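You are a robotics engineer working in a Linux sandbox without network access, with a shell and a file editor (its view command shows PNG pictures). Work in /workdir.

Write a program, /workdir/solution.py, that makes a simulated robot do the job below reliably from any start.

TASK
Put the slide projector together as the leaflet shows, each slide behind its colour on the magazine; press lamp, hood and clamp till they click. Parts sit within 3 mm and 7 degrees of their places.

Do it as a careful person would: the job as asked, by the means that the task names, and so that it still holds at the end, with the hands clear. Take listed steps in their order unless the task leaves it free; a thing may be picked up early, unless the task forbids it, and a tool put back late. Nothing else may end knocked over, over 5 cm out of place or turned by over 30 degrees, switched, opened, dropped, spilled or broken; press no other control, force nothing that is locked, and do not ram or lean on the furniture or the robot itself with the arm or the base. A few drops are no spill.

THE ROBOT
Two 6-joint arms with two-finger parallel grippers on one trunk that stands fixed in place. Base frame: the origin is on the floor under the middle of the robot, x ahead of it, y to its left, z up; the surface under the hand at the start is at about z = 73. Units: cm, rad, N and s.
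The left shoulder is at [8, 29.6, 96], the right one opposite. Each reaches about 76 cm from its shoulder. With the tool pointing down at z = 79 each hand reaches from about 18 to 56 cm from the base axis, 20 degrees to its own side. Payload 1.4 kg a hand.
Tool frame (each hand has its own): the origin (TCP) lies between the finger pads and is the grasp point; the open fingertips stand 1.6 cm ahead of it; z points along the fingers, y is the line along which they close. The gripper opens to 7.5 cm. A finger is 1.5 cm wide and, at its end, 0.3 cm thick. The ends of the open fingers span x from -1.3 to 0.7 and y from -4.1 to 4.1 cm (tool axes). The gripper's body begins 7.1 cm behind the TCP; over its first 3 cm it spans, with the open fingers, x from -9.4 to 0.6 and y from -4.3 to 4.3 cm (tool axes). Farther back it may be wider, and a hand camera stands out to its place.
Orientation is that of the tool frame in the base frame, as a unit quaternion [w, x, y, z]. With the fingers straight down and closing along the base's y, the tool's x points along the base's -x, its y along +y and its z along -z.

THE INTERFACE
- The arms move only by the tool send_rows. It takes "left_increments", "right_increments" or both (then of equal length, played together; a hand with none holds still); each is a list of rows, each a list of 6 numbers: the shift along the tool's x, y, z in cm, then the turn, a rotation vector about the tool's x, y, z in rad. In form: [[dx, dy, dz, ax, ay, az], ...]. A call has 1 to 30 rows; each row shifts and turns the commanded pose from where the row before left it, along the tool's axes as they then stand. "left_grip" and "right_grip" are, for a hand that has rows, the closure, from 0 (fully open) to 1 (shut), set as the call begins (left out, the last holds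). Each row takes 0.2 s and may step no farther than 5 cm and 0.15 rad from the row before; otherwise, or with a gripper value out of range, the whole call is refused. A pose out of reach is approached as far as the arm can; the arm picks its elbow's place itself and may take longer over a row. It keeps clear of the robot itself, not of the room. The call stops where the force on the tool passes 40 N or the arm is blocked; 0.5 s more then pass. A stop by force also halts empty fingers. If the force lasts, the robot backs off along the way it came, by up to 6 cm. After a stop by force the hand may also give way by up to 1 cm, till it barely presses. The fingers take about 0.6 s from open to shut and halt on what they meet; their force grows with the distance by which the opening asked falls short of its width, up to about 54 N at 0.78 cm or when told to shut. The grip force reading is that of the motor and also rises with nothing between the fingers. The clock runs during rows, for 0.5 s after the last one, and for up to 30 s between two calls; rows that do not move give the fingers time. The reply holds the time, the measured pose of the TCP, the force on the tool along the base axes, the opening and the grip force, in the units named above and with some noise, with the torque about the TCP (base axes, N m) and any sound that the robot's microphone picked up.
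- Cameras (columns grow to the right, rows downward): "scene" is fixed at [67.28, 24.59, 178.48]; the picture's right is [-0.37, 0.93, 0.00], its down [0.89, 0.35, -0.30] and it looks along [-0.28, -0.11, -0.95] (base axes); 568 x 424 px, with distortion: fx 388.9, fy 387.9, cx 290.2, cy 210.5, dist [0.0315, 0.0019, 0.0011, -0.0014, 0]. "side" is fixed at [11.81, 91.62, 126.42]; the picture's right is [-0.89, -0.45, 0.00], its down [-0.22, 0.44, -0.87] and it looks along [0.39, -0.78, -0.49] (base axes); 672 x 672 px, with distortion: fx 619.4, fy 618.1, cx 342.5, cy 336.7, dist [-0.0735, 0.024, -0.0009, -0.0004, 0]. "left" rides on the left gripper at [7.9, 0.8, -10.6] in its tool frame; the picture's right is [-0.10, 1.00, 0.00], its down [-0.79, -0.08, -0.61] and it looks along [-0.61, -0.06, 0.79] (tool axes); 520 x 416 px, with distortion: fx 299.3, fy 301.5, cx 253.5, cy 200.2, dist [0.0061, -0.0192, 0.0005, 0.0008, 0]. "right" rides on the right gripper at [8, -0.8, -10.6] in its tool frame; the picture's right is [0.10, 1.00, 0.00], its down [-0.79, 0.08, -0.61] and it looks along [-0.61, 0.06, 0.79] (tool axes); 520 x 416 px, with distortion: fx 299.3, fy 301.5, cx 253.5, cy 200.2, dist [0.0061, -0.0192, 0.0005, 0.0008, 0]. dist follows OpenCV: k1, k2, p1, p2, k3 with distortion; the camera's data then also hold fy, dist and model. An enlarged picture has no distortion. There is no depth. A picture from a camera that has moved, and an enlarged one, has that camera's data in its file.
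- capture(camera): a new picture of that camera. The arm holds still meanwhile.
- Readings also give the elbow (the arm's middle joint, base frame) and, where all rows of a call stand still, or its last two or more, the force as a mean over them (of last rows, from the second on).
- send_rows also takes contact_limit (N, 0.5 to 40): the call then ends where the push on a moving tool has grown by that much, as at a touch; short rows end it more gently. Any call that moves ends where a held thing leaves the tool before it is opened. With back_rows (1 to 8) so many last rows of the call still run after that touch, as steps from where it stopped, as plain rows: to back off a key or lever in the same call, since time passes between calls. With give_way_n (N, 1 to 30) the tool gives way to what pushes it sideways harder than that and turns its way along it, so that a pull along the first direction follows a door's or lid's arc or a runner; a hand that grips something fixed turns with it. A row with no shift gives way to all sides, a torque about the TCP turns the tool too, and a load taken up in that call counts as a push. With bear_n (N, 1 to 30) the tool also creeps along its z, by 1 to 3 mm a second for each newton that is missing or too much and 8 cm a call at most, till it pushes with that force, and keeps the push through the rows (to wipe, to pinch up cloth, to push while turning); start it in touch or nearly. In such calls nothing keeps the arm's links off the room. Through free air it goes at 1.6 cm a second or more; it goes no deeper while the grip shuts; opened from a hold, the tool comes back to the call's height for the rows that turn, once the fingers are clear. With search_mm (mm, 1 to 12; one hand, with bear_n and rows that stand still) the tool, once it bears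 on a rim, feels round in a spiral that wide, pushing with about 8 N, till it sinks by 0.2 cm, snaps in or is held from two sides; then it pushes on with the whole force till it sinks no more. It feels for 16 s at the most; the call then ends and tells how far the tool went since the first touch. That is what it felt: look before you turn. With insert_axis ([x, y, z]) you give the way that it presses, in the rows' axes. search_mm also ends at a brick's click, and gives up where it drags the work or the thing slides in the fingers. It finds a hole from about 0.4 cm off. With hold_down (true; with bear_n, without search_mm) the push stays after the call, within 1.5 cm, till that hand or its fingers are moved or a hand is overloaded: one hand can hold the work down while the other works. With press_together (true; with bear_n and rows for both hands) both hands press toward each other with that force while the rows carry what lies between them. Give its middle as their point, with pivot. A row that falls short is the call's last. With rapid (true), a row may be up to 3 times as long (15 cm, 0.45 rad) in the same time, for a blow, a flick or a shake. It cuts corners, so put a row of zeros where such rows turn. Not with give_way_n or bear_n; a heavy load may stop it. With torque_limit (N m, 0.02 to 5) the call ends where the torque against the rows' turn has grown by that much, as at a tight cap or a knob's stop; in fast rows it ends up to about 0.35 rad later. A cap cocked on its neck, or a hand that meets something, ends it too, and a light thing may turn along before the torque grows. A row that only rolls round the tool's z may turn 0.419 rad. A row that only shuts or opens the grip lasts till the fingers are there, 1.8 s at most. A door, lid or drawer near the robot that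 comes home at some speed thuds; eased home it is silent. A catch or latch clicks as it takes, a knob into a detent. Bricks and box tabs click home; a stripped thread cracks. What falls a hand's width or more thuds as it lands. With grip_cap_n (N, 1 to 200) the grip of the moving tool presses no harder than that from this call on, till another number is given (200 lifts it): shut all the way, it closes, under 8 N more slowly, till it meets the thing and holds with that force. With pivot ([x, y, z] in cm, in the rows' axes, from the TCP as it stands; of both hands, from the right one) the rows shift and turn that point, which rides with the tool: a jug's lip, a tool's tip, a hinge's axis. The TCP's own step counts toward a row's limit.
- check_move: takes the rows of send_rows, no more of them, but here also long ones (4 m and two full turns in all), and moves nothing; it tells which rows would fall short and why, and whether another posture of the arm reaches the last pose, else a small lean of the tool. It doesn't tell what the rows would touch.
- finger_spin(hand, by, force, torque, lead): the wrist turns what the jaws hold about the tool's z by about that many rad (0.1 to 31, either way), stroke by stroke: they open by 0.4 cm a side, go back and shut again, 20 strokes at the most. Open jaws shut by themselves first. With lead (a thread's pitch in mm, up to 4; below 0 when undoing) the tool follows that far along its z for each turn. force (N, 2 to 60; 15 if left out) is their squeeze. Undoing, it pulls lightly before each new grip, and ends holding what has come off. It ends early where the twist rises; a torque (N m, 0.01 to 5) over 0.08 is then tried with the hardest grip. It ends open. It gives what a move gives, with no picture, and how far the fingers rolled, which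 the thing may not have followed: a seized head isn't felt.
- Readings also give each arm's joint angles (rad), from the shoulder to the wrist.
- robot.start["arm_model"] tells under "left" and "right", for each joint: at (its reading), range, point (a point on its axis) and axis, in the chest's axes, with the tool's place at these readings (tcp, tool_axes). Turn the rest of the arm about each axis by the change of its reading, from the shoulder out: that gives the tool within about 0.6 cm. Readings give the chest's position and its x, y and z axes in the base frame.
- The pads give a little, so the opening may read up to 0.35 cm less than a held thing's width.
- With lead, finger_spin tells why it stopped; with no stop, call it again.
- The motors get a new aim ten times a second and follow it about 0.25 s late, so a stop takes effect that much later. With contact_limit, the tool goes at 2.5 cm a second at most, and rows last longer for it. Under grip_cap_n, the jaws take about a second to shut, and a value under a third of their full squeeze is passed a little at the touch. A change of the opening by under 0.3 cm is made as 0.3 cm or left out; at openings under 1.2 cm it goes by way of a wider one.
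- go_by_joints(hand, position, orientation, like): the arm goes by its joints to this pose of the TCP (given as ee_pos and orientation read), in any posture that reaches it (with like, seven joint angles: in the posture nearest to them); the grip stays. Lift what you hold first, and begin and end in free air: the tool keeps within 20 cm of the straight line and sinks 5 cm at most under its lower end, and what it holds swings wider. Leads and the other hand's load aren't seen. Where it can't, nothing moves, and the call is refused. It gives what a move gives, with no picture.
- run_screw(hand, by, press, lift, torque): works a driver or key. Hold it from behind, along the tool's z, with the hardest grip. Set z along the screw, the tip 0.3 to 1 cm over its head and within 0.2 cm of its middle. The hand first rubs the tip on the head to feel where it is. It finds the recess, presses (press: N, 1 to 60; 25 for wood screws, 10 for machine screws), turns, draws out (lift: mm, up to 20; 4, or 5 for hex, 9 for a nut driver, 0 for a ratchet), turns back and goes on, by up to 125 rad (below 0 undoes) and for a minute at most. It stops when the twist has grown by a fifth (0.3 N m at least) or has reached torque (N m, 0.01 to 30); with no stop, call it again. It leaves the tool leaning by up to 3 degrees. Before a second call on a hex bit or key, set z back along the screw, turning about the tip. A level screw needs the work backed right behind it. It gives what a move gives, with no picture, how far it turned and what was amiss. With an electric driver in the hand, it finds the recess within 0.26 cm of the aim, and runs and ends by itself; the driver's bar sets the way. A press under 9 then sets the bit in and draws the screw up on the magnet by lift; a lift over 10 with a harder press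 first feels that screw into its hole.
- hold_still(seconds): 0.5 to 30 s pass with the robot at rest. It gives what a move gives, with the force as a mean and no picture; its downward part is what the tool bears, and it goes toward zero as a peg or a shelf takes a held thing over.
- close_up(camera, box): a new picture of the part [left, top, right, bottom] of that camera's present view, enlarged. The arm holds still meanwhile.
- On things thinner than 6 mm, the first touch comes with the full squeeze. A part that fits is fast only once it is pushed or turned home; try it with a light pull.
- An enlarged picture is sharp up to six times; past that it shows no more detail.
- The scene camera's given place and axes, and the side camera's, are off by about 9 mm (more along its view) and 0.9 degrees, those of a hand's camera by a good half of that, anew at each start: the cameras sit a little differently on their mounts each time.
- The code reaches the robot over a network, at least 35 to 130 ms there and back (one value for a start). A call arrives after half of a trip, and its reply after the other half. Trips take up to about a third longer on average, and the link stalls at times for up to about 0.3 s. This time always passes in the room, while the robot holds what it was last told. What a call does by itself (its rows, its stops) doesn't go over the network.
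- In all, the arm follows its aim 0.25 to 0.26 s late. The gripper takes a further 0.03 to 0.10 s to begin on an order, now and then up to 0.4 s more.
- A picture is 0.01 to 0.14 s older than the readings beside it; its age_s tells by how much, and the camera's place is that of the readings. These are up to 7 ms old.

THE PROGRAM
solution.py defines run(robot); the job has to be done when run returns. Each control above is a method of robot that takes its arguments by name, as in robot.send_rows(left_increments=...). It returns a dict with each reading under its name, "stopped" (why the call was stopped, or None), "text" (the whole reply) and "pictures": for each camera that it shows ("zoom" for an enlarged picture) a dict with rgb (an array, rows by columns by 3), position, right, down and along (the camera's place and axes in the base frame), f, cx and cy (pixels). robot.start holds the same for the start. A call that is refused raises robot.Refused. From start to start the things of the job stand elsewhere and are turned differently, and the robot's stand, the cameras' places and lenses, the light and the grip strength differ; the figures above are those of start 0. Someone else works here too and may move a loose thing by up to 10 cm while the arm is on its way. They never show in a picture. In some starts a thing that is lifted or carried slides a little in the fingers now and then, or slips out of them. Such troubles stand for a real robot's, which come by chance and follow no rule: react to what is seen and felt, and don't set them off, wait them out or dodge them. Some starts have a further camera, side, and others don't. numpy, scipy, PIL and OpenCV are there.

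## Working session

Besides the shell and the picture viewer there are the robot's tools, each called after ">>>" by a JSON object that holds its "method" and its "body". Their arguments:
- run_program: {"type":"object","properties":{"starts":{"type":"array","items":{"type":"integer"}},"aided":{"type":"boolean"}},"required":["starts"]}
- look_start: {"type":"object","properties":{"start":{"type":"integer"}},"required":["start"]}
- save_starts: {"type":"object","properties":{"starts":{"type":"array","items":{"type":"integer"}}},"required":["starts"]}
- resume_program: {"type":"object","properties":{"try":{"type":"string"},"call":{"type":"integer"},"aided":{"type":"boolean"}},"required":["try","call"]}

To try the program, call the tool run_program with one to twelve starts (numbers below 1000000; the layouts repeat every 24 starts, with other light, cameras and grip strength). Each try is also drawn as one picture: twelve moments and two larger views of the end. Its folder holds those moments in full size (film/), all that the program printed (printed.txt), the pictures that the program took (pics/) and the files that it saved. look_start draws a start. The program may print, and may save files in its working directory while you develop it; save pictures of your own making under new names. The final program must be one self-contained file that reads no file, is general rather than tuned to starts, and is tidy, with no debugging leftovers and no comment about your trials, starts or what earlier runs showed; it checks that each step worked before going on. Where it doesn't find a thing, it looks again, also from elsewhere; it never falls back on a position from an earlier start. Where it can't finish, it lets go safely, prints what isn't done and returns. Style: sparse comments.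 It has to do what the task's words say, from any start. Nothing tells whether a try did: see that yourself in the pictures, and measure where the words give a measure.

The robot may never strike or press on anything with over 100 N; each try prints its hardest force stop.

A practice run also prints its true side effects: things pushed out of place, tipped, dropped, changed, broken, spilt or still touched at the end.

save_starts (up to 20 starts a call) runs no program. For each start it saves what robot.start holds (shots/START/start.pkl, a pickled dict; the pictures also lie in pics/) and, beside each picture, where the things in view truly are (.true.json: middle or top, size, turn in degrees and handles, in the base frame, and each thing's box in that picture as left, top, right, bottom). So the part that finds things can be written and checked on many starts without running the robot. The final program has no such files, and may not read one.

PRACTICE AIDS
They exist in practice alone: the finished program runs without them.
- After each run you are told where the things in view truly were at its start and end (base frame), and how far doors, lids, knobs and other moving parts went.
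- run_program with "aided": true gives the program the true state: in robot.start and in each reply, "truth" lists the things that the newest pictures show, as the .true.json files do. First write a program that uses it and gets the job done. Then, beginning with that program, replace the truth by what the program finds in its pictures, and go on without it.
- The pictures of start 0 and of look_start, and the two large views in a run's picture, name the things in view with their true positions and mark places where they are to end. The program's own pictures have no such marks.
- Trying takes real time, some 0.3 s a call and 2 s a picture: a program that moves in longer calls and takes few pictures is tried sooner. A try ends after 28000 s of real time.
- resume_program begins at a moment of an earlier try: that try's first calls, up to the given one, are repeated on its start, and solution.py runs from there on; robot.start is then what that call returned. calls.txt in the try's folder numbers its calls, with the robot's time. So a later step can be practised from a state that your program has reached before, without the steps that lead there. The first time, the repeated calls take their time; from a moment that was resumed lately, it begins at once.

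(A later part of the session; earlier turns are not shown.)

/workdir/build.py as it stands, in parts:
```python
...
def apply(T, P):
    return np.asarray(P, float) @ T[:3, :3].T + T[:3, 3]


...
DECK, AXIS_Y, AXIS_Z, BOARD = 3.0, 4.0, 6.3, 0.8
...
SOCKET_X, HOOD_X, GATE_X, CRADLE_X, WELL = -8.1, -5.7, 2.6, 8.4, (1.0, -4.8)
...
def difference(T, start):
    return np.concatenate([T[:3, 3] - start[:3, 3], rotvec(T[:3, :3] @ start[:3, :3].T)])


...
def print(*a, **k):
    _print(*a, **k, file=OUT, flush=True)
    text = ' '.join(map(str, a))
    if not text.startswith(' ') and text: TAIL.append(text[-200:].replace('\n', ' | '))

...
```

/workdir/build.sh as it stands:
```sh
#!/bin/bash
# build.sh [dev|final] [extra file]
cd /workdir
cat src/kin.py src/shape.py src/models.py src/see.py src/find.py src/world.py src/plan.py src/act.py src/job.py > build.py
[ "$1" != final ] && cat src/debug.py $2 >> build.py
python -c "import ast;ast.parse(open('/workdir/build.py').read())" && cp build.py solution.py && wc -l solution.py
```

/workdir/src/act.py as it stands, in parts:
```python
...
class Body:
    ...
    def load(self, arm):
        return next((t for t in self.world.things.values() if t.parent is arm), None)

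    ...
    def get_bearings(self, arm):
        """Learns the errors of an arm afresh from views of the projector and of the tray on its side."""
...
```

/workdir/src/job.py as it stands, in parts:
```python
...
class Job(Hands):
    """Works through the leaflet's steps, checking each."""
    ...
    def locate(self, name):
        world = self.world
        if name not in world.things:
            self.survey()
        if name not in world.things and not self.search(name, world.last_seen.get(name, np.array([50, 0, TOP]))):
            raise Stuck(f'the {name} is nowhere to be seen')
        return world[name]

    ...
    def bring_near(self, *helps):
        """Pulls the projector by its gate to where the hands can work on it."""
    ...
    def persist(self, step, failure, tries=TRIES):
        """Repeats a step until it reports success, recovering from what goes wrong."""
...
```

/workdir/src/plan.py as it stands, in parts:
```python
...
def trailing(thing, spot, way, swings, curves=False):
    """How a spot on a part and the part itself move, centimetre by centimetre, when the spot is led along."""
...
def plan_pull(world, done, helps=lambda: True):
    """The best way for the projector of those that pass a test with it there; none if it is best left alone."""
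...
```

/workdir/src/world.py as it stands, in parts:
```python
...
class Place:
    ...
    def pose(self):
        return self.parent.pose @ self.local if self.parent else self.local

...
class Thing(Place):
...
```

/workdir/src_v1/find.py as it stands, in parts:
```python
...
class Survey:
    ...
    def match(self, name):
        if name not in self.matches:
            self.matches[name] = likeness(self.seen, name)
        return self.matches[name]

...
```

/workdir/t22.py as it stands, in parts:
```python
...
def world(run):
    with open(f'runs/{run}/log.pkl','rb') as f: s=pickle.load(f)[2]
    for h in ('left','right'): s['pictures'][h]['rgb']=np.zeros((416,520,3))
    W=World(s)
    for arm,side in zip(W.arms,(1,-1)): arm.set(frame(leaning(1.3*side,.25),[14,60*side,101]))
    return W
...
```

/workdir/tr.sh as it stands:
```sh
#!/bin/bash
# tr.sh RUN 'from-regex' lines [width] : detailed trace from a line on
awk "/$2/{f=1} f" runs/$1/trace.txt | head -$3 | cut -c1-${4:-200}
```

View /workdir/runs/028_start94/stock10.jpg

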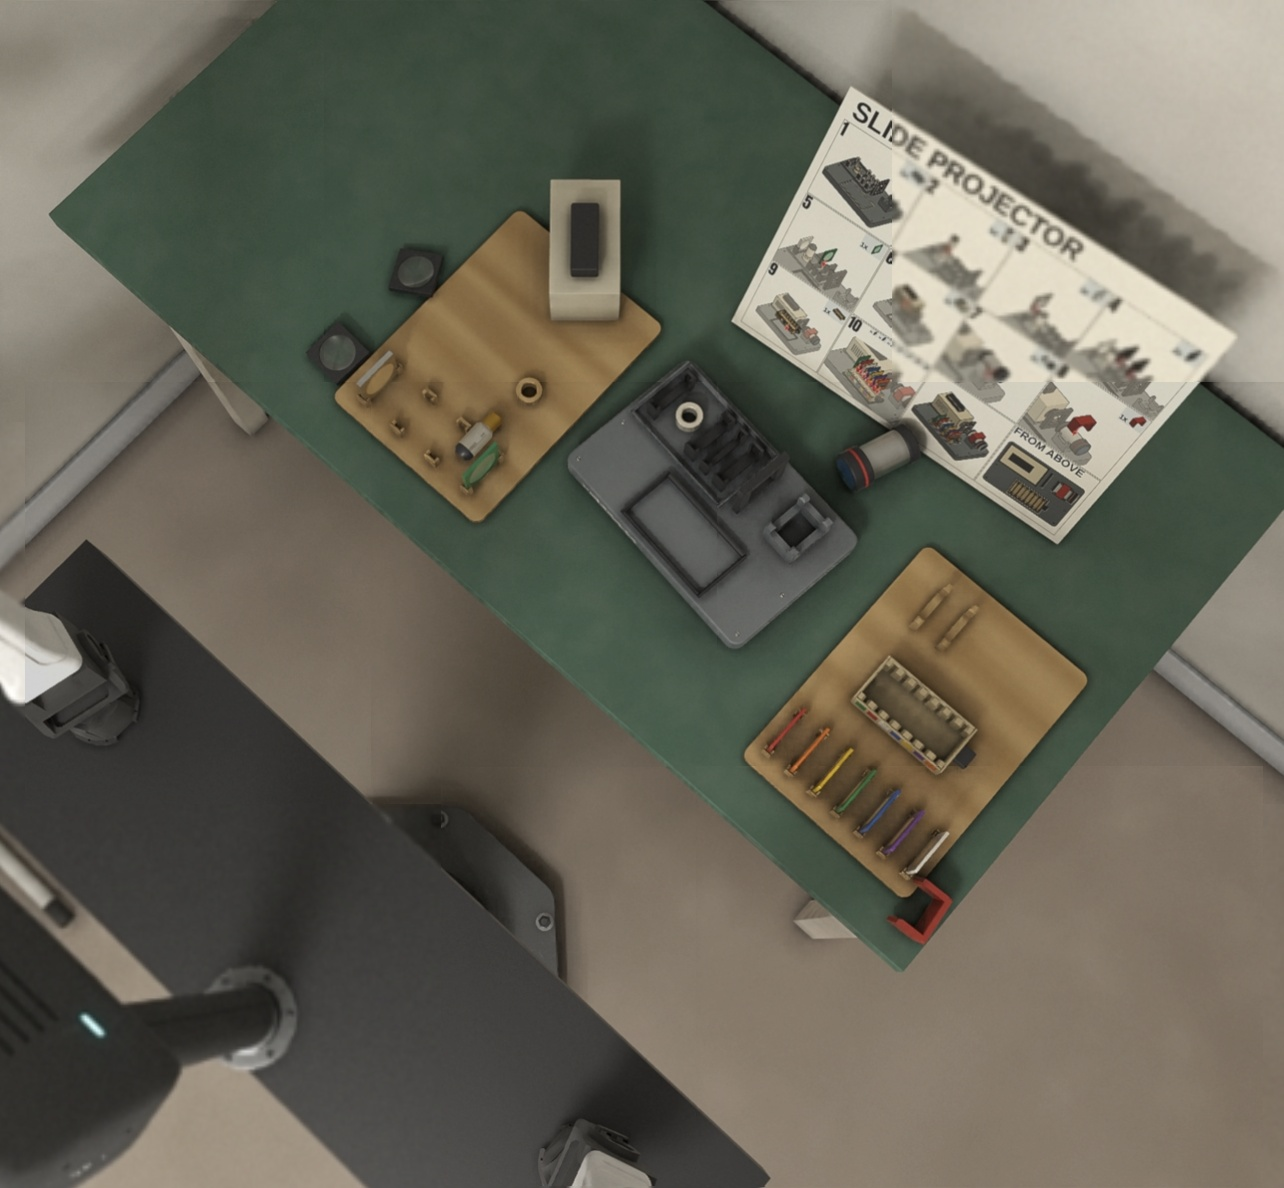

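View /workdir/runs/028_start94/stock403.jpg

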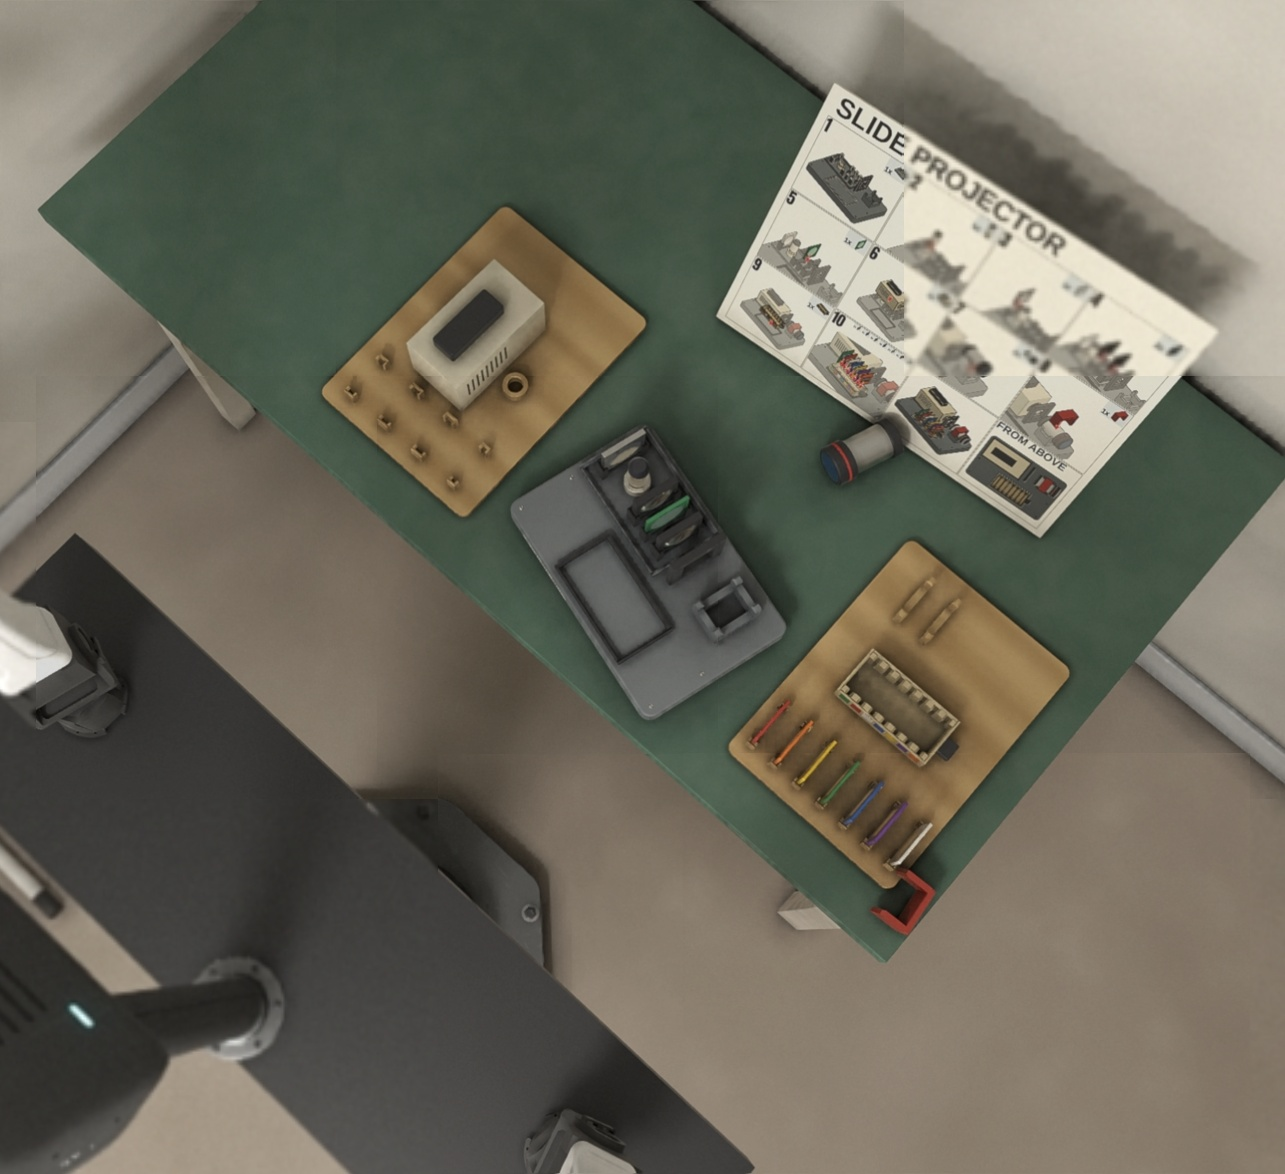

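```bash
cd /workdir
cat src/debug.py; grep -n "GATE_X\|WELL\b" src/models.py | head -8; sed -n '/def projector/,/^def /p' src/models.py
```

```text
# ---- development only ----
import pickle, time, traceback
np.set_printoptions(precision=2, suppress=True, linewidth=200)

_print, OUT, TAIL = print, open('trace.txt', 'w'), []
def print(*a, **k):
    _print(*a, **k, file=OUT, flush=True)
    text = ' '.join(map(str, a))
    if not text.startswith(' ') and text: TAIL.append(text[-200:].replace('\n', ' | '))

class Logged:
    def __init__(self, robot):
        self.robot, self.start, self.Refused, self.n, self.last = robot, robot.start, robot.Refused, 0, robot.start
        self.add('start', {}, robot.start)
    def add(self, name, args, r):
        d = {k: v for k, v in r.items() if k != 'pictures'}
        d['pictures'] = {c: {k: v for k, v in p.items() if k != 'rgb'} for c, p in r.get('pictures', {}).items()}
        if not REPLAY:
            with open('log.pkl', 'ab') as f:
                pickle.dump((name, args, d), f)
    def __getattr__(self, name):
        def call(**k):
            self.n += 1
            r = getattr(self.robot, name)(**k)
            self.add(name, k, r); self.last = r if 'clock' in r else self.last
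            if name == 'send_rows':
                h = 'left' if 'left_increments' in k else 'right'
                extra = [l[:230] for l in r['text'].split('\n') if not l.startswith(('left_', 'right_', 'clock', 'chest', 'left joints allow', 'right joints allow'))]
                print(f"    #{self.n} t={r['clock']} {h[0]} n={len(k[h + '_increments'])} {r[h + '_ee_pos']} F{r[h + '_wrist_force']} op={r[h + '_opening']}/{r[h + '_grasp_force']}", r['stopped'] or '', *extra)
            return r
        return call

def traced(cls, name, show, after=None):
    plain = getattr(cls, name)
    def wrapper(self, *a, **k):
        text = show(self, *a, **k)
        if text: print(text)
        out = plain(self, *a, **k)
        if after: print(after(self, out, *a, **k))
        return out
    setattr(cls, name, wrapper)

_confirm = World.confirm
def confirm(self, view, camera, thing, suspect=False):
    before, rel = thing.local, inv(camera.pose) @ thing.pose
    r = _confirm(self, view, camera, thing, suspect)
    d = difference(inv(camera.pose) @ thing.pose, rel)
    print(f"{'  *' if suspect else '   '}{thing.name[:9]}{'' if r.good else '?' if r.fair else '!!'} {r.support:.2f}/{r.count}/c{r.cost:.0f} d={np.linalg.norm(d[:3]):.2f},{np.degrees(np.linalg.norm(d[3:])):.1f}", end='\n' if suspect else ';')
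    return r
World.confirm = confirm
def note_view(self, view):
    if not REPLAY:
        with open('views.pkl', 'ab') as f:
            pickle.dump((LOG.n, view.pose, {n: t.pose for n, t in self.things.items()}, [(a.pose, a.opening) for a in self.arms]), f)
_observe = World.observe
def observe(self, view, camera, focus=None):
    print(f'    @{LOG.n} {camera.parent.side[0] if camera.parent else "top"}', end='')
    r = _observe(self, view, camera, focus)
    if not focus: print()
    note_view(self, view)
    return r
World.observe = observe
_stock = World.take_stock
def take_stock(self, survey, fitted=()):
    before = {n: t.centre for n, t in self.things.items()}
    print(f'  stock @{LOG.n}')
    _stock(self, survey, fitted)
    note_view(self, survey.view)
    if not REPLAY: cv2.imwrite(f'stock{LOG.n}.jpg', survey.view.rgb[:, :, ::-1]); pickle.dump((survey.view.f, survey.view.c), open(f'stock{LOG.n}.pkl', 'wb'))
    news = [f'{n}{t.centre.round(1)}' for n, t in self.things.items() if before and (n not in before or np.linalg.norm(before[n] - t.centre) > 1)]
    print(('' if before else ' ') + 'found', *news, 'missing', [n for n in (*SEATS, *LABELS, 'projector', 'slide tray', 'optics tray', 'leaflet') if n not in self.things])
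World.take_stock = take_stock
def shown(plan):
    def wrapper(world, thing, *a):
        t = time.process_time(); m = plan(world, thing, *a)
        tilt = lambda st: np.degrees(np.arccos(-st.tool(m.a, m.g)[0][2, 2])) if hasattr(st, 'best') and np.isfinite(m.cost) else 0
        if isinstance(m, Stroke): print(f'  plan stroke {"LR"[m.a]} {m.way[-1]} F={m.force} tilt {tilt(m.first):.0f} cost={m.cost:.2f} {time.process_time() - t:.1f}s'); return m
        k = m.first.best[m.a, m.g] if hasattr(m.first, 'best') else 0
        print(f"  {plan.__name__} {'LR'[m.a]} g={m.g} w={m.first.grasps.widths[m.g]:.2f} cost={m.cost:.2f} skew={np.degrees(m.first.skews[k]):.0f} tilts {tilt(m.first):.0f}>{tilt(m.second):.0f}", '' if not a or m.second is a[0] else f'via {m.second.poses[0][:3, 3]} up {m.second.poses[0][2, :3]}', f'{time.process_time() - t:.1f}s')
        return m
    return wrapper
plan_pick, plan_place, plan_haul = map(shown, (plan_pick, plan_place, plan_haul))
for _n in ('approach', 'close_on', 'open_and_leave', 'post_witness', 'set_in', 'search', 'finish'):
    traced(Job, _n, lambda self, *a, _n=_n, **k: f'  {_n} (call {LOG.n})')
traced(Job, 'shove', lambda self, t, m: f'shove {t.name} F={m.force} {t.centre.round(1)} to {m.second.centre.round(1)} by {np.degrees(difference(m.second.pose, t.pose)[5]):.0f}')
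traced(Job, 'press', lambda self, *a: '  press', lambda self, out, t, c: f'  clicked {out}' if out else f'no click {t.name}')
traced(Job, 'in_seat', lambda self, *a: '', lambda self, out, t, p: f'  in_seat {out} {self.misfit(t)} {(inv(self.world[self.seats[t.name].holder].pose) @ t.pose)[:3, 3]}')
traced(Job, 'read_labels', lambda self: '  labels', lambda self, out: f'  labels {list(self.seats)[9:]}')
traced(Job, 'fit_part', lambda self, name: f' == {name} (call {LOG.n}, t={LOG.last["clock"]})')
_feel = Body.feel
def feel(self, arm, T):
    _feel(self, arm, T)
    if self.load(arm): print('    feel left', (arm.pose - T)[:3, 3])
Body.feel = feel
_bear = Body.bear
def bear(self, arm, T, force, *a):
    _bear(self, arm, T, force, *a)
    print('    bear', (arm.pose - T)[:3, 3], np.degrees(difference(arm.pose, T)[3:]).round(1))
Body.bear = bear

_run, REPLAY = run, False
def run(robot):
    global LOG
    LOG = Logged(robot)
    try:
        _run(LOG)
    except Exception:
        print(traceback.format_exc())
    print(f'cpu {time.process_time():.0f} calls {LOG.n}')
    OUT.close()
    _print(*TAIL[:-3][:8], *TAIL[-3:], sep='\n')
16:SOCKET_X, HOOD_X, GATE_X, CRADLE_X, WELL = -8.1, -5.7, 2.6, 8.4, (1.0, -4.8)
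54:        out.append(rounded(GATE_X - 0.4, GATE_X + 0.4, y + y0, y + y1, z0, z1, 0.12, 0.12, 'dark'))
57:    out += fence(HOOD_X, y, 6.67, 3.77, 3.6, 'deck') + fence(*WELL, 5.72, 2.9, 3.7, 'dark')
def projector_model():
    y = AXIS_Y
    out = [rounded(-13.5, 13.5, -8.8, 8.8, 0, DECK, 1.2, 0.25, 'deck', steps=6)]
    for x, half in SLOTS.values():
        out += [box(x - half, x + half, y - 2.58, y + 2.58, DECK, 3.8, 'dark'), *slot(x, y, half, DECK, 5.8, 'dark', 0.11)]
    out += [disc(1.41, DECK, 'china', 2, (SOCKET_X, y), 1.4), disc(0.95, 4.4, 'glass', 2, (SOCKET_X, y))]
    for y0, y1, z0, z1 in ((-3.2, 3.2, DECK, 4.5), (-3.2, 3.2, 8.1, 9.6), (-3.2, -1.8, 4.5, 8.1), (1.8, 3.2, 4.5, 8.1)):
        out.append(rounded(GATE_X - 0.4, GATE_X + 0.4, y + y0, y + y1, z0, z1, 0.12, 0.12, 'dark'))
    out += cradle(CRADLE_X, y, DECK, 4.4, 6.5, 'deck')
    out += [box(CRADLE_X - 1.28, CRADLE_X + 1.28, y + s * 1.96, y + s * 2.71, DECK, 5.3, 'deck') for s in SIGNS]
    out += fence(HOOD_X, y, 6.67, 3.77, 3.6, 'deck') + fence(*WELL, 5.72, 2.9, 3.7, 'dark')
    return Model(out + [disc(0.22, DECK, 'steel', 2, (s * 12.4, v), 0.05) for s in SIGNS for v in (-7.7, -1.43)])


def magazine_model():
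```

```bash
cd /workdir && cat > x.py <<'EOF'
def go(self):
    self.locate('projector')
    for arm in self.arms:
        with suppress(Trouble):
            self.get_bearings(arm)
    P = self.world['projector']
    st = lambda: f'{P.pose[:2, 3].round(1)} {np.degrees(np.arctan2(P.pose[1, 0], P.pose[0, 0])):.0f}'
    text = st()
    for _ in range(3):
        n = self.pulls
        step = plan_pull(self.world, self.done)
        self.persist(lambda: self.bring_near() or True, 'x', 3)
        P = self.world['projector']
        if self.pulls == n: break
        text += f' -{step[:2]}-> ' + st()
    print(text)
Job.assemble = go
EOF
./build.sh dev x.py
```

```text
2683 solution.py
```

>>> {"method": "run_program", "body": {"starts": [94,90,77,82]}}

```text
start 94: the program ran to its end; ended at 192 s after 84 calls; force stops 0; side effects: none; picture: runs/029_start94/film.png
truly, at the start (base frame, cm): slide projector middle [62.5, 2.4, 77.8], turned -97.0 degrees; lamp mirror middle [49.0, 37.5, 76.3], turned -90.0 degrees; condenser middle [48.6, 43.6, 73.7], turned 6.0 degrees; heat filter middle [49.0, 22.5, 76.3], turned -90.0 degrees; condenser middle [61.1, 43.8, 73.8], turned 90.0 degrees; projection lens middle [77.8, -7.6, 75.2], turned 159.0 degrees; slide magazine middle [59.0, -28.3, 75.1], turned -90.0 degrees; green slide middle [49.0, -28.0, 76.3], turned -90.0 degrees; red slide middle [49.0, -19.0, 76.3], turned -90.0 degrees; white slide middle [49.0, -37.0, 76.3], turned -90.0 degrees; blue slide middle [49.0, -31.0, 76.3], turned -90.0 degrees; yellow slide middle [49.0, -25.0, 76.3], turned -90.0 degrees; purple slide middle [49.0, -34.0, 76.3], turned -90.0 degrees; orange slide middle [49.0, -22.0, 76.3], turned -90.0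 degrees; projector lamp middle [51.6, 25.5, 74.9], turned 91.0 degrees; lamp hood middle [74.2, 30.6, 78.1], turned 42.0 degrees
truly, at the end (base frame, cm): slide projector middle [47.9, 2.2, 77.8], turned -95.0 degrees; lamp mirror middle [49.0, 37.5, 76.3], turned -90.0 degrees; condenser middle [48.6, 43.6, 73.7], turned 6.0 degrees; heat filter middle [49.0, 22.5, 76.3], turned -90.0 degrees; condenser middle [61.1, 43.8, 73.8], turned 90.0 degrees; projection lens middle [77.8, -7.6, 75.2], turned 159.0 degrees; slide magazine middle [59.0, -28.3, 75.1], turned -90.0 degrees; green slide middle [49.0, -28.0, 76.3], turned -90.0 degrees; red slide middle [49.0, -19.0, 76.3], turned -90.0 degrees; white slide middle [49.0, -37.0, 76.3], turned -90.0 degrees; blue slide middle [49.0, -31.0, 76.3], turned -90.0 degrees; yellow slide middle [49.0, -25.0, 76.3], turned -90.0 degrees; purple slide middle [49.0, -34.0, 76.3], turned -90.0 degrees; orange slide middle [49.0, -22.0, 76.3], turned -90.0 degrees; projector lamp middle [51.6, 25.5, 74.9], turned 91.0 degrees; lamp hood middle [74.2, 30.6, 78.1], turned 42.0 degrees
[62.   2.4] -98 -[-16.   0.]-> [56.6  2. ] -102 -[-6. -2.]-> [52.3  0.5] -98 -[-6.  2.]-> [47.6  2.2] -95
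Not done: lamp, mirror, condenser 1, condenser 2, filter, hood, lens, clamp, magazine, red, orange, yellow, green, blue, purple, white
cpu 21 calls 84

start 90: the program ran to its end; ended at 214 s after 101 calls; force stops 0; side effects: none; picture: runs/029_start90/film.png
truly, at the start (base frame, cm): slide projector middle [54.3, 16.0, 77.8], turned -92.0 degrees; lamp mirror middle [45.3, 51.1, 76.3], turned -87.0 degrees; condenser middle [59.8, 40.7, 76.3], turned 156.0 degrees; heat filter middle [46.0, 36.2, 76.3], turned -87.0 degrees; condenser middle [55.2, 58.7, 73.7], turned -128.0 degrees; projection lens middle [67.2, -3.8, 76.0], turned 114.0 degrees; slide magazine middle [52.6, -11.9, 75.1], turned -96.0 degrees; green slide middle [42.7, -10.6, 76.3], turned -96.0 degrees; red slide middle [43.6, -1.6, 76.3], turned -96.0 degrees; white slide middle [41.8, -19.5, 76.3], turned -96.0 degrees; blue slide middle [42.4, -13.6, 76.3], turned -96.0 degrees; yellow slide middle [43.0, -7.6, 76.3], turned -96.0 degrees; purple slide middle [42.1, -16.6, 76.3], turned -96.0 degrees; orange slide middle [43.3, -4.6, 76.3], turned -96.0 degrees; projector lamp middle [52.0, 35.1, 74.9], turned -16.0 degrees; lamp hood middle [70.4, 46.1, 78.1], turned 103.0 degrees
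truly, at the end (base frame, cm): slide projector middle [44.8, 15.9, 77.8], turned -105.0 degrees; lamp mirror middle [45.3, 51.1, 76.3], turned -87.0 degrees; condenser middle [59.8, 40.7, 76.3], turned 156.0 degrees; heat filter middle [46.0, 36.2, 76.3], turned -87.0 degrees; condenser middle [55.2, 58.7, 73.7], turned -128.0 degrees; projection lens middle [67.2, -3.8, 76.0], turned 114.0 degrees; slide magazine middle [52.6, -11.9, 75.1], turned -96.0 degrees; green slide middle [42.7, -10.6, 76.3], turned -96.0 degrees; red slide middle [43.6, -1.6, 76.3], turned -96.0 degrees; white slide middle [41.8, -19.5, 76.3], turned -96.0 degrees; blue slide middle [42.4, -13.6, 76.3], turned -96.0 degrees; yellow slide middle [43.0, -7.6, 76.3], turned -96.0 degrees; purple slide middle [42.1, -16.6, 76.3], turned -96.0 degrees; orange slide middle [43.3, -4.6, 76.3], turned -96.0 degrees; projector lamp middle [52.0, 35.1, 74.9], turned -16.0 degrees; lamp hood middle [70.4, 46.1, 78.1], turned 103.0 degrees
found projector[47.6 14.5 77.8] missing []
[54.4 15.7] -92 -[-13.   0.]-> [47.6 14.5] -104 -[-4.  2.]-> [45.3 15.7] -105 -[-2.  0.]-> [45.  15.7] -105
Not done: lamp, mirror, condenser 1, condenser 2, filter, hood, lens, clamp, magazine, red, orange, yellow, green, blue, purple, white
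cpu 25 calls 101

start 77: the program ran to its end; ended at 156 s after 76 calls; force stops 0; side effects: none; picture: runs/029_start77/film.png
truly, at the start (base frame, cm): slide projector middle [59.3, 7.2, 77.8], turned -89.0 degrees; lamp mirror middle [49.0, 42.5, 76.3], turned -90.0 degrees; condenser middle [56.6, 34.1, 76.3], turned -4.0 degrees; heat filter middle [49.0, 27.5, 76.3], turned -90.0 degrees; condenser middle [49.2, 49.8, 73.7], turned -56.0 degrees; projection lens middle [67.8, -17.7, 76.3], turned -91.0 degrees; slide magazine middle [57.8, -21.8, 75.1], turned -91.0 degrees; green slide middle [47.8, -21.4, 76.3], turned -91.0 degrees; red slide middle [47.9, -12.4, 76.3], turned -91.0 degrees; white slide middle [47.7, -30.4, 76.3], turned -91.0 degrees; blue slide middle [47.8, -24.4, 76.3], turned -91.0 degrees; yellow slide middle [47.8, -18.4, 76.3], turned -91.0 degrees; purple slide middle [47.7, -27.4, 76.3], turned -91.0 degrees; orange slide middle [47.9, -15.4, 76.3], turned -91.0 degrees; projector lamp middle [56.0, 26.9, 74.9], turned 98.0 degrees; lamp hood middle [76.1, 38.3, 78.0], turned -128.0 degrees
truly, at the end (base frame, cm): slide projector middle [49.9, 5.3, 77.8], turned -95.0 degrees; lamp mirror middle [49.0, 42.5, 76.3], turned -90.0 degrees; condenser middle [56.6, 34.1, 76.3], turned -4.0 degrees; heat filter middle [49.0, 27.5, 76.3], turned -90.0 degrees; condenser middle [49.2, 49.8, 73.7], turned -56.0 degrees; projection lens middle [67.8, -17.7, 76.3], turned -91.0 degrees; slide magazine middle [57.8, -21.8, 75.1], turned -91.0 degrees; green slide middle [47.8, -21.4, 76.3], turned -91.0 degrees; red slide middle [47.9, -12.4, 76.3], turned -91.0 degrees; white slide middle [47.7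, -30.4, 76.3], turned -91.0 degrees; blue slide middle [47.8, -24.4, 76.3], turned -91.0 degrees; yellow slide middle [47.8, -18.4, 76.3], turned -91.0 degrees; purple slide middle [47.7, -27.4, 76.3], turned -91.0 degrees; orange slide middle [47.9, -15.4, 76.3], turned -91.0 degrees; projector lamp middle [56.0, 26.9, 74.9], turned 98.0 degrees; lamp hood middle [76.1, 38.3, 78.0], turned -128.0 degrees
found projector[53.4  5.7 77.8] missing []
[58.3  7.1] -89 -[-12.  -2.]-> [53.4  5.7] -95 -[-6.  0.]-> [48.8  5.1] -95
Not done: lamp, mirror, condenser 1, condenser 2, filter, hood, lens, clamp, magazine, red, orange, yellow, green, blue, purple, white
cpu 20 calls 76

start 82: the program ran to its end; ended at 96 s after 46 calls; force stops 0; side effects: none; picture: runs/029_start82/film.png
truly, at the start (base frame, cm): slide projector middle [51.1, 13.3, 77.8], turned -88.0 degrees; lamp mirror middle [39.0, 47.5, 76.3], turned -90.0 degrees; condenser middle [41.1, 50.0, 76.3], turned 94.0 degrees; heat filter middle [39.0, 32.5, 76.3], turned -90.0 degrees; condenser middle [54.2, 54.2, 73.7], turned 122.0 degrees; projection lens middle [62.4, -10.4, 76.0], turned -170.0 degrees; slide magazine middle [49.7, -19.1, 75.1], turned -95.0 degrees; green slide middle [39.8, -18.1, 76.3], turned -95.0 degrees; red slide middle [40.5, -9.1, 76.3], turned -95.0 degrees; white slide middle [39.1, -27.0, 76.3], turned -95.0 degrees; blue slide middle [39.5, -21.0, 76.3], turned -95.0 degrees; yellow slide middle [40.0, -15.1, 76.3], turned -95.0 degrees; purple slide middle [39.3, -24.0, 76.3], turned -95.0 degrees; orange slide middle [40.2, -12.1, 76.3], turned -95.0 degrees; projector lamp middle [52.2, 35.4, 74.9], turned 146.0 degrees; lamp hood middle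 [62.9, 41.2, 78.1], turned 19.0 degrees
truly, at the end (base frame, cm): slide projector middle [46.1, 9.3, 77.8], turned -84.0 degrees; lamp mirror middle [39.0, 47.5, 76.3], turned -90.0 degrees; condenser middle [41.1, 50.0, 76.3], turned 94.0 degrees; heat filter middle [39.0, 32.5, 76.3], turned -90.0 degrees; condenser middle [54.2, 54.2, 73.7], turned 122.0 degrees; projection lens middle [62.4, -10.4, 76.0], turned -170.0 degrees; slide magazine middle [49.7, -19.1, 75.1], turned -95.0 degrees; green slide middle [39.8, -18.1, 76.3], turned -95.0 degrees; red slide middle [40.5, -9.1, 76.3], turned -95.0 degrees; white slide middle [39.1, -27.0, 76.3], turned -95.0 degrees; blue slide middle [39.5, -21.0, 76.3], turned -95.0 degrees; yellow slide middle [40.0, -15.1, 76.3], turned -95.0 degrees; purple slide middle [39.3, -24.0, 76.3], turned -95.0 degrees; orange slide middle [40.2, -12.1, 76.3], turned -95.0 degrees; projector lamp middle [52.2, 35.4, 74.9], turned 146.0 degrees; lamp hood middle [62.9, 41.2, 78.1], turned 19.0 degrees
[50.9 13.5] -88 -[-6. -4.]-> [45.9  9.5] -84
Not done: lamp, mirror, condenser 1, condenser 2, filter, hood, lens, clamp, magazine, red, orange, yellow, green, blue, purple, white
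cpu 16 calls 46
```

```bash
cd /workdir && ./tr.sh 029_start90 'close_on' 24 210; echo; ./tr.sh 029_start77 'close_on' 18 210
```

```text
  close_on (call 32)
    #33 t=64.3 l n=10 [54.22, 13.47, 86.72] F[1.7, -0.6, 0.8] op=4.0/0.1 
    #34 t=68.1 l n=16 [54.71, 13.71, 84.44] F[0.9, -0.5, 0.2] op=1.69/0.0 
    @35 l   optics tr 0.64/145/c0 d=0.13,0.1;   lens 0.55/51/c0 d=0.08,0.4;  *projector 0.53/900/c0 d=0.06,0.1
    #36 t=73.1 l n=20 [55.38, 13.51, 82.12] F[0.6, 0.6, -0.1] op=1.69/0.0 
    #37 t=74.3 l n=2 [55.37, 13.6, 82.12] F[-1.5, -0.3, 0.2] op=0.79/49.6 
    #38 t=80.3 l n=27 [37.81, 14.14, 80.05] F[1.3, -0.6, -0.1] op=0.0/38.2 stopped in row 27 (left hand): the held thing left the tool; the commanded pose is now the measured one stopped in row 27 (left hand): 
  open_and_leave (call 38)
    #39 t=81.1 l n=1 [37.86, 14.2, 80.05] F[0.2, -0.2, -0.5] op=0.0/39.2 
    #40 t=82.2 l n=2 [37.85, 14.17, 80.05] F[0.0, 0.6, 0.2] op=0.59/0.1 
    #41 t=85.8 l n=15 [37.74, 14.17, 81.87] F[0.0, -0.1, 1.4] op=0.59/0.0 
    #42 t=87.4 l n=5 [37.25, 14.06, 86.22] F[-0.4, 0.0, -0.4] op=0.59/0.1 
    @43 l   hood 0.77/290/c0 d=0.09,0.1;   optics tr 0.62/190/c0 d=0.03,0.0;   slide tra 0.43/162/c0 d=0.08,0.1;   lens 0.65/92/c0 d=0.04,0.2;   condenser 0.75/79/c0 d=0.02,0.2;   lamp 0.66/74/c0 d=0.02,0.4;  *
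    #44 t=92.7 l n=19 [37.82, 20.03, 85.76] F[-1.9, -0.4, 0.5] op=7.5/0.1 
    @45 l  *projector!! 0.10/900/c5 d=0.00,0.0
    #46 t=99.4 l n=28 [14.35, 59.73, 101.12] F[0.5, -1.0, -1.3] op=7.5/0.1 
  stock @55
  *slide tra 0.68/437/c0 d=0.01,0.0
  *optics tr 0.75/380/c0 d=0.01,0.0
  *projector 0.46/900/c10 d=10.74,11.6
found projector[47.6 14.5 77.8] missing []
  plan_haul L g=23 w=0.80 cost=0.21 skew=0 tilts 7>7 via [43.58 16.49 72.99] up [ 0. -0.  1.] 0.0s
  approach (call 55)
  plan_haul L g=23 w=0.80 cost=0.21 skew=0 tilts 7>7 via [43.58 16.49 72.99] up [ 0. -0.  1.] 0.0s

  close_on (call 30)
    #31 t=58.0 l n=7 [58.66, 4.09, 87.77] F[-1.0, 0.5, 0.4] op=4.0/0.1 
    #32 t=61.8 l n=16 [59.38, 3.92, 85.63] F[-1.1, 0.0, -0.1] op=1.7/0.0 
    @33 l   optics tr 0.86/86/c0 d=0.08,0.1;   slide tra 0.74/64/c0 d=0.12,0.1;  *projector 0.58/900/c1 d=0.09,0.1
    #34 t=66.8 l n=20 [60.21, 3.88, 82.86] F[3.6, -0.8, -0.5] op=1.7/0.1 
    #35 t=70.1 l n=14 [60.25, 3.93, 82.77] F[1.0, -0.8, 0.1] op=1.7/0.0 
    #36 t=71.3 l n=2 [60.25, 3.91, 82.74] F[0.3, -0.6, 0.5] op=0.78/52.8 
    #37 t=76.5 l n=26 [45.66, 0.28, 79.9] F[0.5, -1.5, -1.3] op=0.0/40.8 stopped in row 24 (left hand): the held thing left the tool; the commanded pose is now the measured one stopped in row 24 (left hand): th
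  open_and_leave (call 37)
    #38 t=77.3 l n=1 [45.68, 0.27, 79.85] F[-0.3, -0.4, 0.3] op=0.0/40.4 
    #39 t=78.4 l n=2 [45.67, 0.26, 79.85] F[0.0, 0.0, -0.6] op=0.59/0.1 
    #40 t=81.8 l n=14 [45.16, 0.17, 81.63] F[-0.3, 0.0, 0.3] op=0.59/0.0 
    #41 t=83.6 l n=6 [44.28, 0.31, 87.33] F[-0.2, -0.7, -0.1] op=0.59/0.0 
    #42 t=86.3 l n=10 [42.23, -0.07, 86.43] F[-1.3, 0.7, -0.9] op=7.51/0.0 
    @43 l   optics tr 0.61/138/c0 d=0.28,0.3;   slide tra 0.61/34/c0 d=0.11,0.1;  *projector!! 0.13/900/c2 d=0.00,0.0
    #44 t=92.4 l n=24 [45.44, 6.31, 86.25] F[2.1, -2.1, -0.4] op=7.51/0.0 
    @45 l   slide tra 0.62/74/c1 d=0.38,0.4;   magazine 0.57/43/c5 d=0.13,0.3;  *projector!! 0.13/900/c2 d=0.00,0.0
    #46 t=99.2 l n=28 [13.78, 61.35, 101.54] F[0.6, 0.5, -0.2] op=7.51/0.0 
```

```bash
cd /workdir && for r in runs/023_* runs/028_* runs/029_*; do [ -f $r/trace.txt ] && awk -v R=$r '/plan_haul/{h=1} /plan_pick|plan_place/{h=0} h&&/op=(0\.[5-9][0-9]*|6\.[0-9]*)\/[3-5][0-9]|left the tool/{s=$0; sub(/^ +/,"",s); sub(/stopped.*/,"SLIP",s); print substr(R,6), s}' $r/trace.txt; done | cut -c1-130 | head -90
```

```text
023_start51 #32 t=73.2 l n=2 [50.73, 8.26, 82.46] F[0.2, 1.0, 0.3] op=0.79/46.4 
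023_start51 #33 t=77.5 l n=18 [47.77, 7.6, 82.22] F[12.4, 0.4, -0.2] op=0.79/47.3 
023_start51 #34 t=79.9 l n=4 [45.9, 7.32, 82.13] F[12.6, 0.6, -0.1] op=0.79/48.2 
023_start51 #35 t=81.5 l n=4 [44.48, 7.1, 82.09] F[13.3, -0.5, 4.2] op=0.79/48.3 
023_start51 #36 t=84.3 l n=10 [45.08, 7.29, 82.28] F[2.1, -1.3, 1.6] op=0.79/48.5 
023_start64 #34 t=62.4 r n=2 [51.07, -2.8, 82.53] F[0.4, -0.1, 0.6] op=0.78/54.7 
023_start64 #35 t=66.7 r n=18 [47.5, -2.56, 82.33] F[13.1, 0.8, 0.3] op=0.81/54.9 
023_start64 #36 t=68.5 r n=4 [46.55, -2.48, 82.28] F[12.8, -1.3, 1.3] op=0.78/55.2 
023_start64 #37 t=70.1 r n=4 [44.87, -2.31, 82.25] F[13.7, -0.9, 3.4] op=0.81/55.4 
023_start64 #38 t=72.7 r n=9 [45.48, -2.42, 82.43] F[3.6, 3.0, 1.3] op=0.78/55.5 
023_start65 #34 t=72.7 l n=2 [54.2, 4.42, 83.16] F[1.7, -1.4, -0.2] op=0.79/52.8 
023_start65 #35 t=77.4 l n=19 [49.23, 3.32, 83.23] F[13.0, -1.8, -0.1] op=0.8/53.0 
023_start65 #36 t=79.0 l n=4 [47.62, 3.14, 83.07] F[13.4, 1.1, 1.7] op=0.8/52.8 
023_start65 #37 t=80.4 l n=3 [46.85, 3.01, 83.0] F[14.1, 0.0, 1.6] op=0.8/53.0 
023_start65 #38 t=83.0 l n=9 [47.37, 3.41, 83.22] F[1.3, 1.1, 0.1] op=0.79/52.9 
023_start66 #33 t=69.2 l n=2 [55.31, 13.55, 81.9] F[-0.5, 1.1, 0.7] op=0.79/49.7 
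023_start66 #34 t=74.8 l n=24 [47.1, 11.16, 81.48] F[12.2, 1.5, -0.5] op=0.85/49.8 
023_start66 #35 t=76.4 l n=4 [45.75, 10.86, 81.52] F[12.2, 3.6, 1.7] op=0.81/50.3 
023_start66 #36 t=77.7 l n=3 [45.3, 10.72, 81.52] F[14.6, 4.6, 2.0] op=0.81/50.0 
023_start66 #37 t=80.0 l n=8 [45.84, 10.88, 81.64] F[-0.2, 1.1, -0.5] op=0.81/49.3 
023_start66 #89 t=205.5 l n=2 [46.94, 10.9, 82.49] F[-0.5, 1.6, 0.8] op=0.79/50.0 
023_start66 #90 t=208.8 l n=13 [46.49, 11.4, 82.23] F[8.9, -9.5, 1.4] op=0.83/50.4 
023_start66 #91 t=210.3 l n=4 [45.85, 11.73, 82.16] F[9.5, -9.8, 1.5] op=0.81/50.1 
023_start66 #92 t=211.8 l n=4 [45.38, 12.02, 82.16] F[11.0, -9.9, 2.0] op=0.79/50.2 
023_start66 #93 t=213.2 l n=3 [44.9, 12.33, 82.01] F[11.9, -12.1, 3.8] op=0.79/49.7 
023_start66 #94 t=214.3 l n=2 [44.52, 12.61, 82.0] F[10.5, -9.2, 6.4] op=0.79/50.1 
023_start66 #95 t=217.2 l n=11 [45.16, 12.08, 82.23] F[0.3, -1.6, 0.2] op=0.79/50.1 
023_start66 #136 t=310.6 l n=2 [45.3, 11.85, 82.39] F[0.4, 1.3, -0.4] op=0.79/50.1 
023_start66 #137 t=313.1 l n=9 [44.9, 11.79, 82.37] F[11.7, -2.0, 1.8] op=0.81/50.1 
023_start66 #138 t=315.0 l n=5 [45.25, 11.8, 82.31] F[0.3, -0.8, -0.3] op=0.79/49.8 
023_start66 #180 t=413.8 l n=2 [45.48, 11.87, 82.37] F[-0.5, 0.1, 2.9] op=0.79/50.2 
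023_start66 #181 t=416.4 l n=9 [45.03, 11.75, 82.31] F[9.0, 0.3, 3.7] op=0.79/50.7 
023_start66 #182 t=418.1 l n=5 [45.4, 11.79, 82.34] F[-0.8, 0.9, -0.5] op=0.79/49.7 
023_start68 #29 t=59.0 r n=2 [49.84, -5.46, 82.49] F[1.6, 1.4, 0.2] op=0.8/49.2 
023_start68 #30 t=63.0 r n=16 [48.15, -7.67, 82.17] F[10.0, 7.7, -0.3] op=0.86/52.8 
023_start68 #31 t=64.4 r n=4 [47.37, -8.61, 82.11] F[7.9, 7.6, 1.5] op=0.83/50.9 
023_start68 #32 t=66.0 r n=4 [47.08, -8.87, 82.09] F[9.3, 10.3, 3.0] op=0.83/50.9 
023_start68 #33 t=67.3 r n=3 [46.66, -9.42, 82.08] F[11.9, 10.1, 3.2] op=0.8/50.4 
023_start68 #34 t=70.0 r n=10 [47.12, -8.99, 82.22] F[-0.1, 0.1, 0.2] op=0.8/49.0 
023_start68 #69 t=160.0 r n=2 [47.13, -8.72, 82.58] F[-1.9, -0.9, -0.4] op=0.8/49.1 
023_start68 #70 t=163.0 r n=11 [46.43, -8.54, 82.5] F[11.2, -2.0, 0.1] op=0.83/50.7 
023_start68 #71 t=164.5 r n=3 [45.9, -8.52, 82.45] F[11.3, -3.7, 4.3] op=0.8/49.4 
023_start68 #72 t=166.7 r n=7 [46.38, -8.63, 82.52] F[4.9, 0.8, -0.3] op=0.8/49.5 
023_start69 #31 t=70.4 r n=2 [52.07, -0.14, 83.26] F[-0.9, 0.5, 0.6] op=0.79/47.3 
023_start69 #32 t=75.4 r n=21 [45.69, 0.34, 83.12] F[13.0, 2.2, -0.8] op=0.81/47.7 
023_start69 #33 t=77.2 r n=4 [44.6, 0.5, 83.02] F[13.2, 0.8, 2.6] op=0.79/47.5 
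023_start69 #34 t=78.7 r n=4 [43.32, 0.68, 82.9] F[13.3, -1.4, 2.8] op=0.79/47.5 
023_start69 #35 t=81.2 r n=9 [43.97, 0.14, 83.11] F[2.2, -0.1, 1.1] op=0.79/47.2 
023_start69 #72 t=178.9 r n=2 [46.04, -0.1, 83.02] F[-0.7, -1.4, -0.1] op=0.79/47.9 
023_start69 #73 t=182.2 r n=12 [45.07, 0.24, 83.12] F[12.3, -0.1, 1.4] op=0.82/49.6 
023_start69 #74 t=183.7 r n=4 [44.7, 0.44, 83.08] F[14.4, -0.3, 3.2] op=0.81/48.3 
023_start69 #75 t=185.3 r n=4 [43.5, 0.66, 82.93] F[14.2, -0.9, 4.5] op=0.79/48.2 
023_start69 #76 t=187.8 r n=9 [44.13, 0.14, 83.01] F[-0.2, -0.3, 0.1] op=0.79/47.3 
023_start71 #34 t=76.4 l n=2 [53.07, 8.01, 82.5] F[-1.3, -0.4, 0.0] op=0.79/52.5 
023_start71 #35 t=81.2 l n=19 [49.12, 10.99, 82.21] F[13.4, -6.2, 0.7] op=0.88/58.9 
023_start71 #36 t=82.9 l n=4 [48.6, 11.3, 82.16] F[13.2, -7.2, 1.7] op=0.86/56.8 
023_start71 #37 t=84.4 l n=4 [47.92, 11.71, 81.99] F[12.0, -7.8, 1.2] op=0.83/55.4 
023_start71 #38 t=85.8 l n=2 [47.84, 11.78, 81.96] F[11.5, -7.4, 3.3] op=0.83/54.6 
023_start71 #39 t=88.5 l n=10 [48.3, 11.41, 82.26] F[4.4, -1.2, 0.8] op=0.83/54.7 
028_start77 #63 t=147.1 l n=2 [66.94, 4.64, 83.11] F[0.3, -0.6, 0.9] op=0.78/52.5 
028_start77 #64 t=151.1 l n=17 [61.89, 4.07, 82.95] F[11.7, 0.6, 0.0] op=0.81/53.2 
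028_start77 #65 t=152.0 l n=2 [61.56, 4.02, 82.82] F[11.7, 0.9, 0.3] op=0.78/53.2 
028_start77 #66 t=153.8 l n=6 [61.75, 4.37, 83.03] F[1.6, 1.6, 0.7] op=0.78/52.4 
028_start77 #130 t=305.4 l n=2 [62.66, 4.44, 83.09] F[0.3, -0.9, 0.7] op=0.78/53.1 
028_start77 #131 t=312.0 l n=30 [50.88, 1.12, 82.89] F[12.7, 5.0, 0.4] op=0.81/52.5 
028_start77 #132 t=313.4 l n=4 [49.53, 0.49, 82.86] F[13.9, 4.7, 0.3] op=0.78/53.3 
028_start77 #133 t=314.4 l n=2 [48.78, 0.09, 82.77] F[10.7, 6.8, 3.7] op=0.78/53.4 
028_start77 #134 t=316.6 l n=8 [49.26, 0.76, 82.96] F[0.1, 0.9, 1.1] op=0.78/52.8 
028_start77 #178 t=412.1 l n=2 [51.64, 0.81, 82.71] F[-0.3, 0.1, -0.4] op=0.78/53.2 
028_start77 #179 t=415.0 l n=11 [50.97, 0.29, 82.65] F[11.0, -2.0, 0.9] op=0.78/52.4 
028_start77 #180 t=416.1 l n=3 [50.66, 0.11, 82.57] F[9.2, 1.2, -0.2] op=0.78/53.1 
028_start77 #181 t=417.1 l n=2 [50.61, 0.07, 82.54] F[11.7, 1.0, 2.7] op=0.78/52.5 
028_start77 #182 t=418.1 l n=2 [50.18, -0.18, 82.57] F[15.8, 0.0, 2.0] op=0.78/53.0 
028_start77 #183 t=420.5 l n=9 [50.77, 0.28, 82.71] F[-2.3, 2.1, 0.2] op=0.78/52.9 
028_start85 #29 t=61.6 l n=2 [54.82, 6.77, 82.25] F[1.3, -0.5, 0.5] op=0.79/46.4 
028_start85 #30 t=65.4 l n=16 [52.59, 6.02, 82.2] F[10.6, 9.0, 1.3] op=0.84/48.3 
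028_start85 #31 t=67.5 l n=5 [51.36, 5.15, 82.15] F[11.3, 8.4, 1.6] op=0.79/46.1 
028_start85 #32 t=69.7 l n=8 [51.91, 5.62, 82.15] F[-1.6, 0.1, 0.4] op=0.79/46.0 
028_start85 #72 t=173.0 l n=2 [51.89, 5.76, 82.36] F[-2.9, 1.9, 0.5] op=0.79/45.7 
028_start85 #73 t=176.2 l n=13 [50.18, 5.94, 82.21] F[10.8, 3.5, 2.8] op=0.82/47.0 
028_start85 #74 t=177.4 l n=3 [49.9, 5.97, 82.15] F[9.9, 4.2, 1.2] op=0.8/46.1 
028_start85 #75 t=178.4 l n=2 [49.82, 5.94, 82.21] F[14.5, 3.4, 4.5] op=0.8/46.0 
028_start85 #76 t=179.4 l n=2 [49.61, 5.94, 82.18] F[10.4, 4.7, 1.2] op=0.79/45.5 
028_start85 #77 t=181.7 l n=8 [50.2, 6.15, 82.32] F[2.8, 0.1, -0.1] op=0.79/45.7 
028_start85 #183 t=403.5 l n=2 [49.69, 7.16, 82.5] F[-1.4, 1.5, 0.4] op=0.79/46.6 
028_start85 #184 t=406.4 l n=11 [48.62, 7.08, 82.39] F[10.4, 3.7, 1.8] op=0.8/47.0 
028_start85 #185 t=407.4 l n=2 [48.25, 7.11, 82.33] F[9.8, 3.1, 0.1] op=0.79/46.5 
028_start85 #186 t=409.2 l n=6 [48.75, 7.28, 82.4] F[1.9, -1.0, -0.1] op=0.79/46.1 
028_start88 #31 t=58.3 r n=2 [51.04, -2.79, 82.4] F[-1.3, -0.7, -0.4] op=0.79/55.0 
028_start88 #32 t=63.1 r n=21 [44.8, -3.79, 82.01] F[11.9, 4.3, 0.1] op=0.81/54.6 
```

```bash
cd /workdir && export OMP_NUM_THREADS=1 OPENBLAS_NUM_THREADS=1 && cat > t29.py <<'EOF'
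# yaw change of the projector against the pull, from earlier runs
from lib import *
import glob,re
np.set_printoptions(precision=1,suppress=True,linewidth=200)
def views(r):
    out=[]
    with open(r+'/views.pkl','rb') as f:
        while True:
            try: out.append(pickle.load(f))
            except EOFError: return out
for r in sorted(glob.glob('runs/023_*')+glob.glob('runs/028_*')):
    if not os.path.exists(r+'/trace.txt'): continue
    L=open(r+'/trace.txt').read().split('\n'); V=views(r); h=0; seq=[]; n=0
    for l in L:
        if 'plan_haul' in l: h=1
        if 'plan_pick' in l or 'plan_place' in l: h=0
        m=re.match(r'\s+#(\d+) .*?\[(.*?)\] .*op=0\.[5-9]\d*/[3-5]\d',l)
        if h and m: seq.append((int(m[1]),np.array(eval(m[2]))))
        elif seq and '#' in l:
            a=[v for v in V if v[0]<seq[0][0]][-1][2]['projector']; b=[v for v in V if v[0]>seq[-1][0]][2][2]['projector']
            g=lambda T: apply(T,(GATE_X,AXIS_Y,0)); step=(g(b)-g(a))*[1,1,0]; d=np.linalg.norm(step)
            t=Thing('projector',a); _,P=trailing(t,g(a),step/10,1)
            if d>2.5: print(r[5:],step[:2],'yaw0 %.0f turned %.1f model %.1f'%(np.degrees(np.arctan2(a[1,0],a[0,0])),np.degrees(difference(b,a)[5]),np.degrees(difference(P[-1],a)[5])))
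            seq=[]
EOF
python t29.py; sed -n '/^def circle/,/^$/p;/^def lift/,/^$/p' src/*.py
```

```text
023_start51 [-4.9 -1. ] yaw0 -91 turned -4.3 model -7.9
def lift(outline, z, axis=2):
    ring = np.column_stack([outline, np.full(len(outline), z)])
    return ring[:, [[2, 0, 1], [0, 2, 1], [0, 1, 2]][axis]]

def circle(radius, centre=(0, 0), n=24):
    a = np.arange(n) * 2 * np.pi / n
    return radius * np.column_stack([np.cos(a), np.sin(a)]) + centre
Traceback (most recent call last):
  File "/workdir/t29.py", line 13, in <module>
    L=open(r+'/trace.txt').read().split('\n'); V=views(r); h=0; seq=[]; n=0
                                                 ~~~~~^^^
  File "/workdir/t29.py", line 7, in views
    with open(r+'/views.pkl','rb') as f:
         ~~~~^^^^^^^^^^^^^^^^^^^^^
FileNotFoundError: [Errno 2] No such file or directory: 'runs/023_start61/views.pkl'
```

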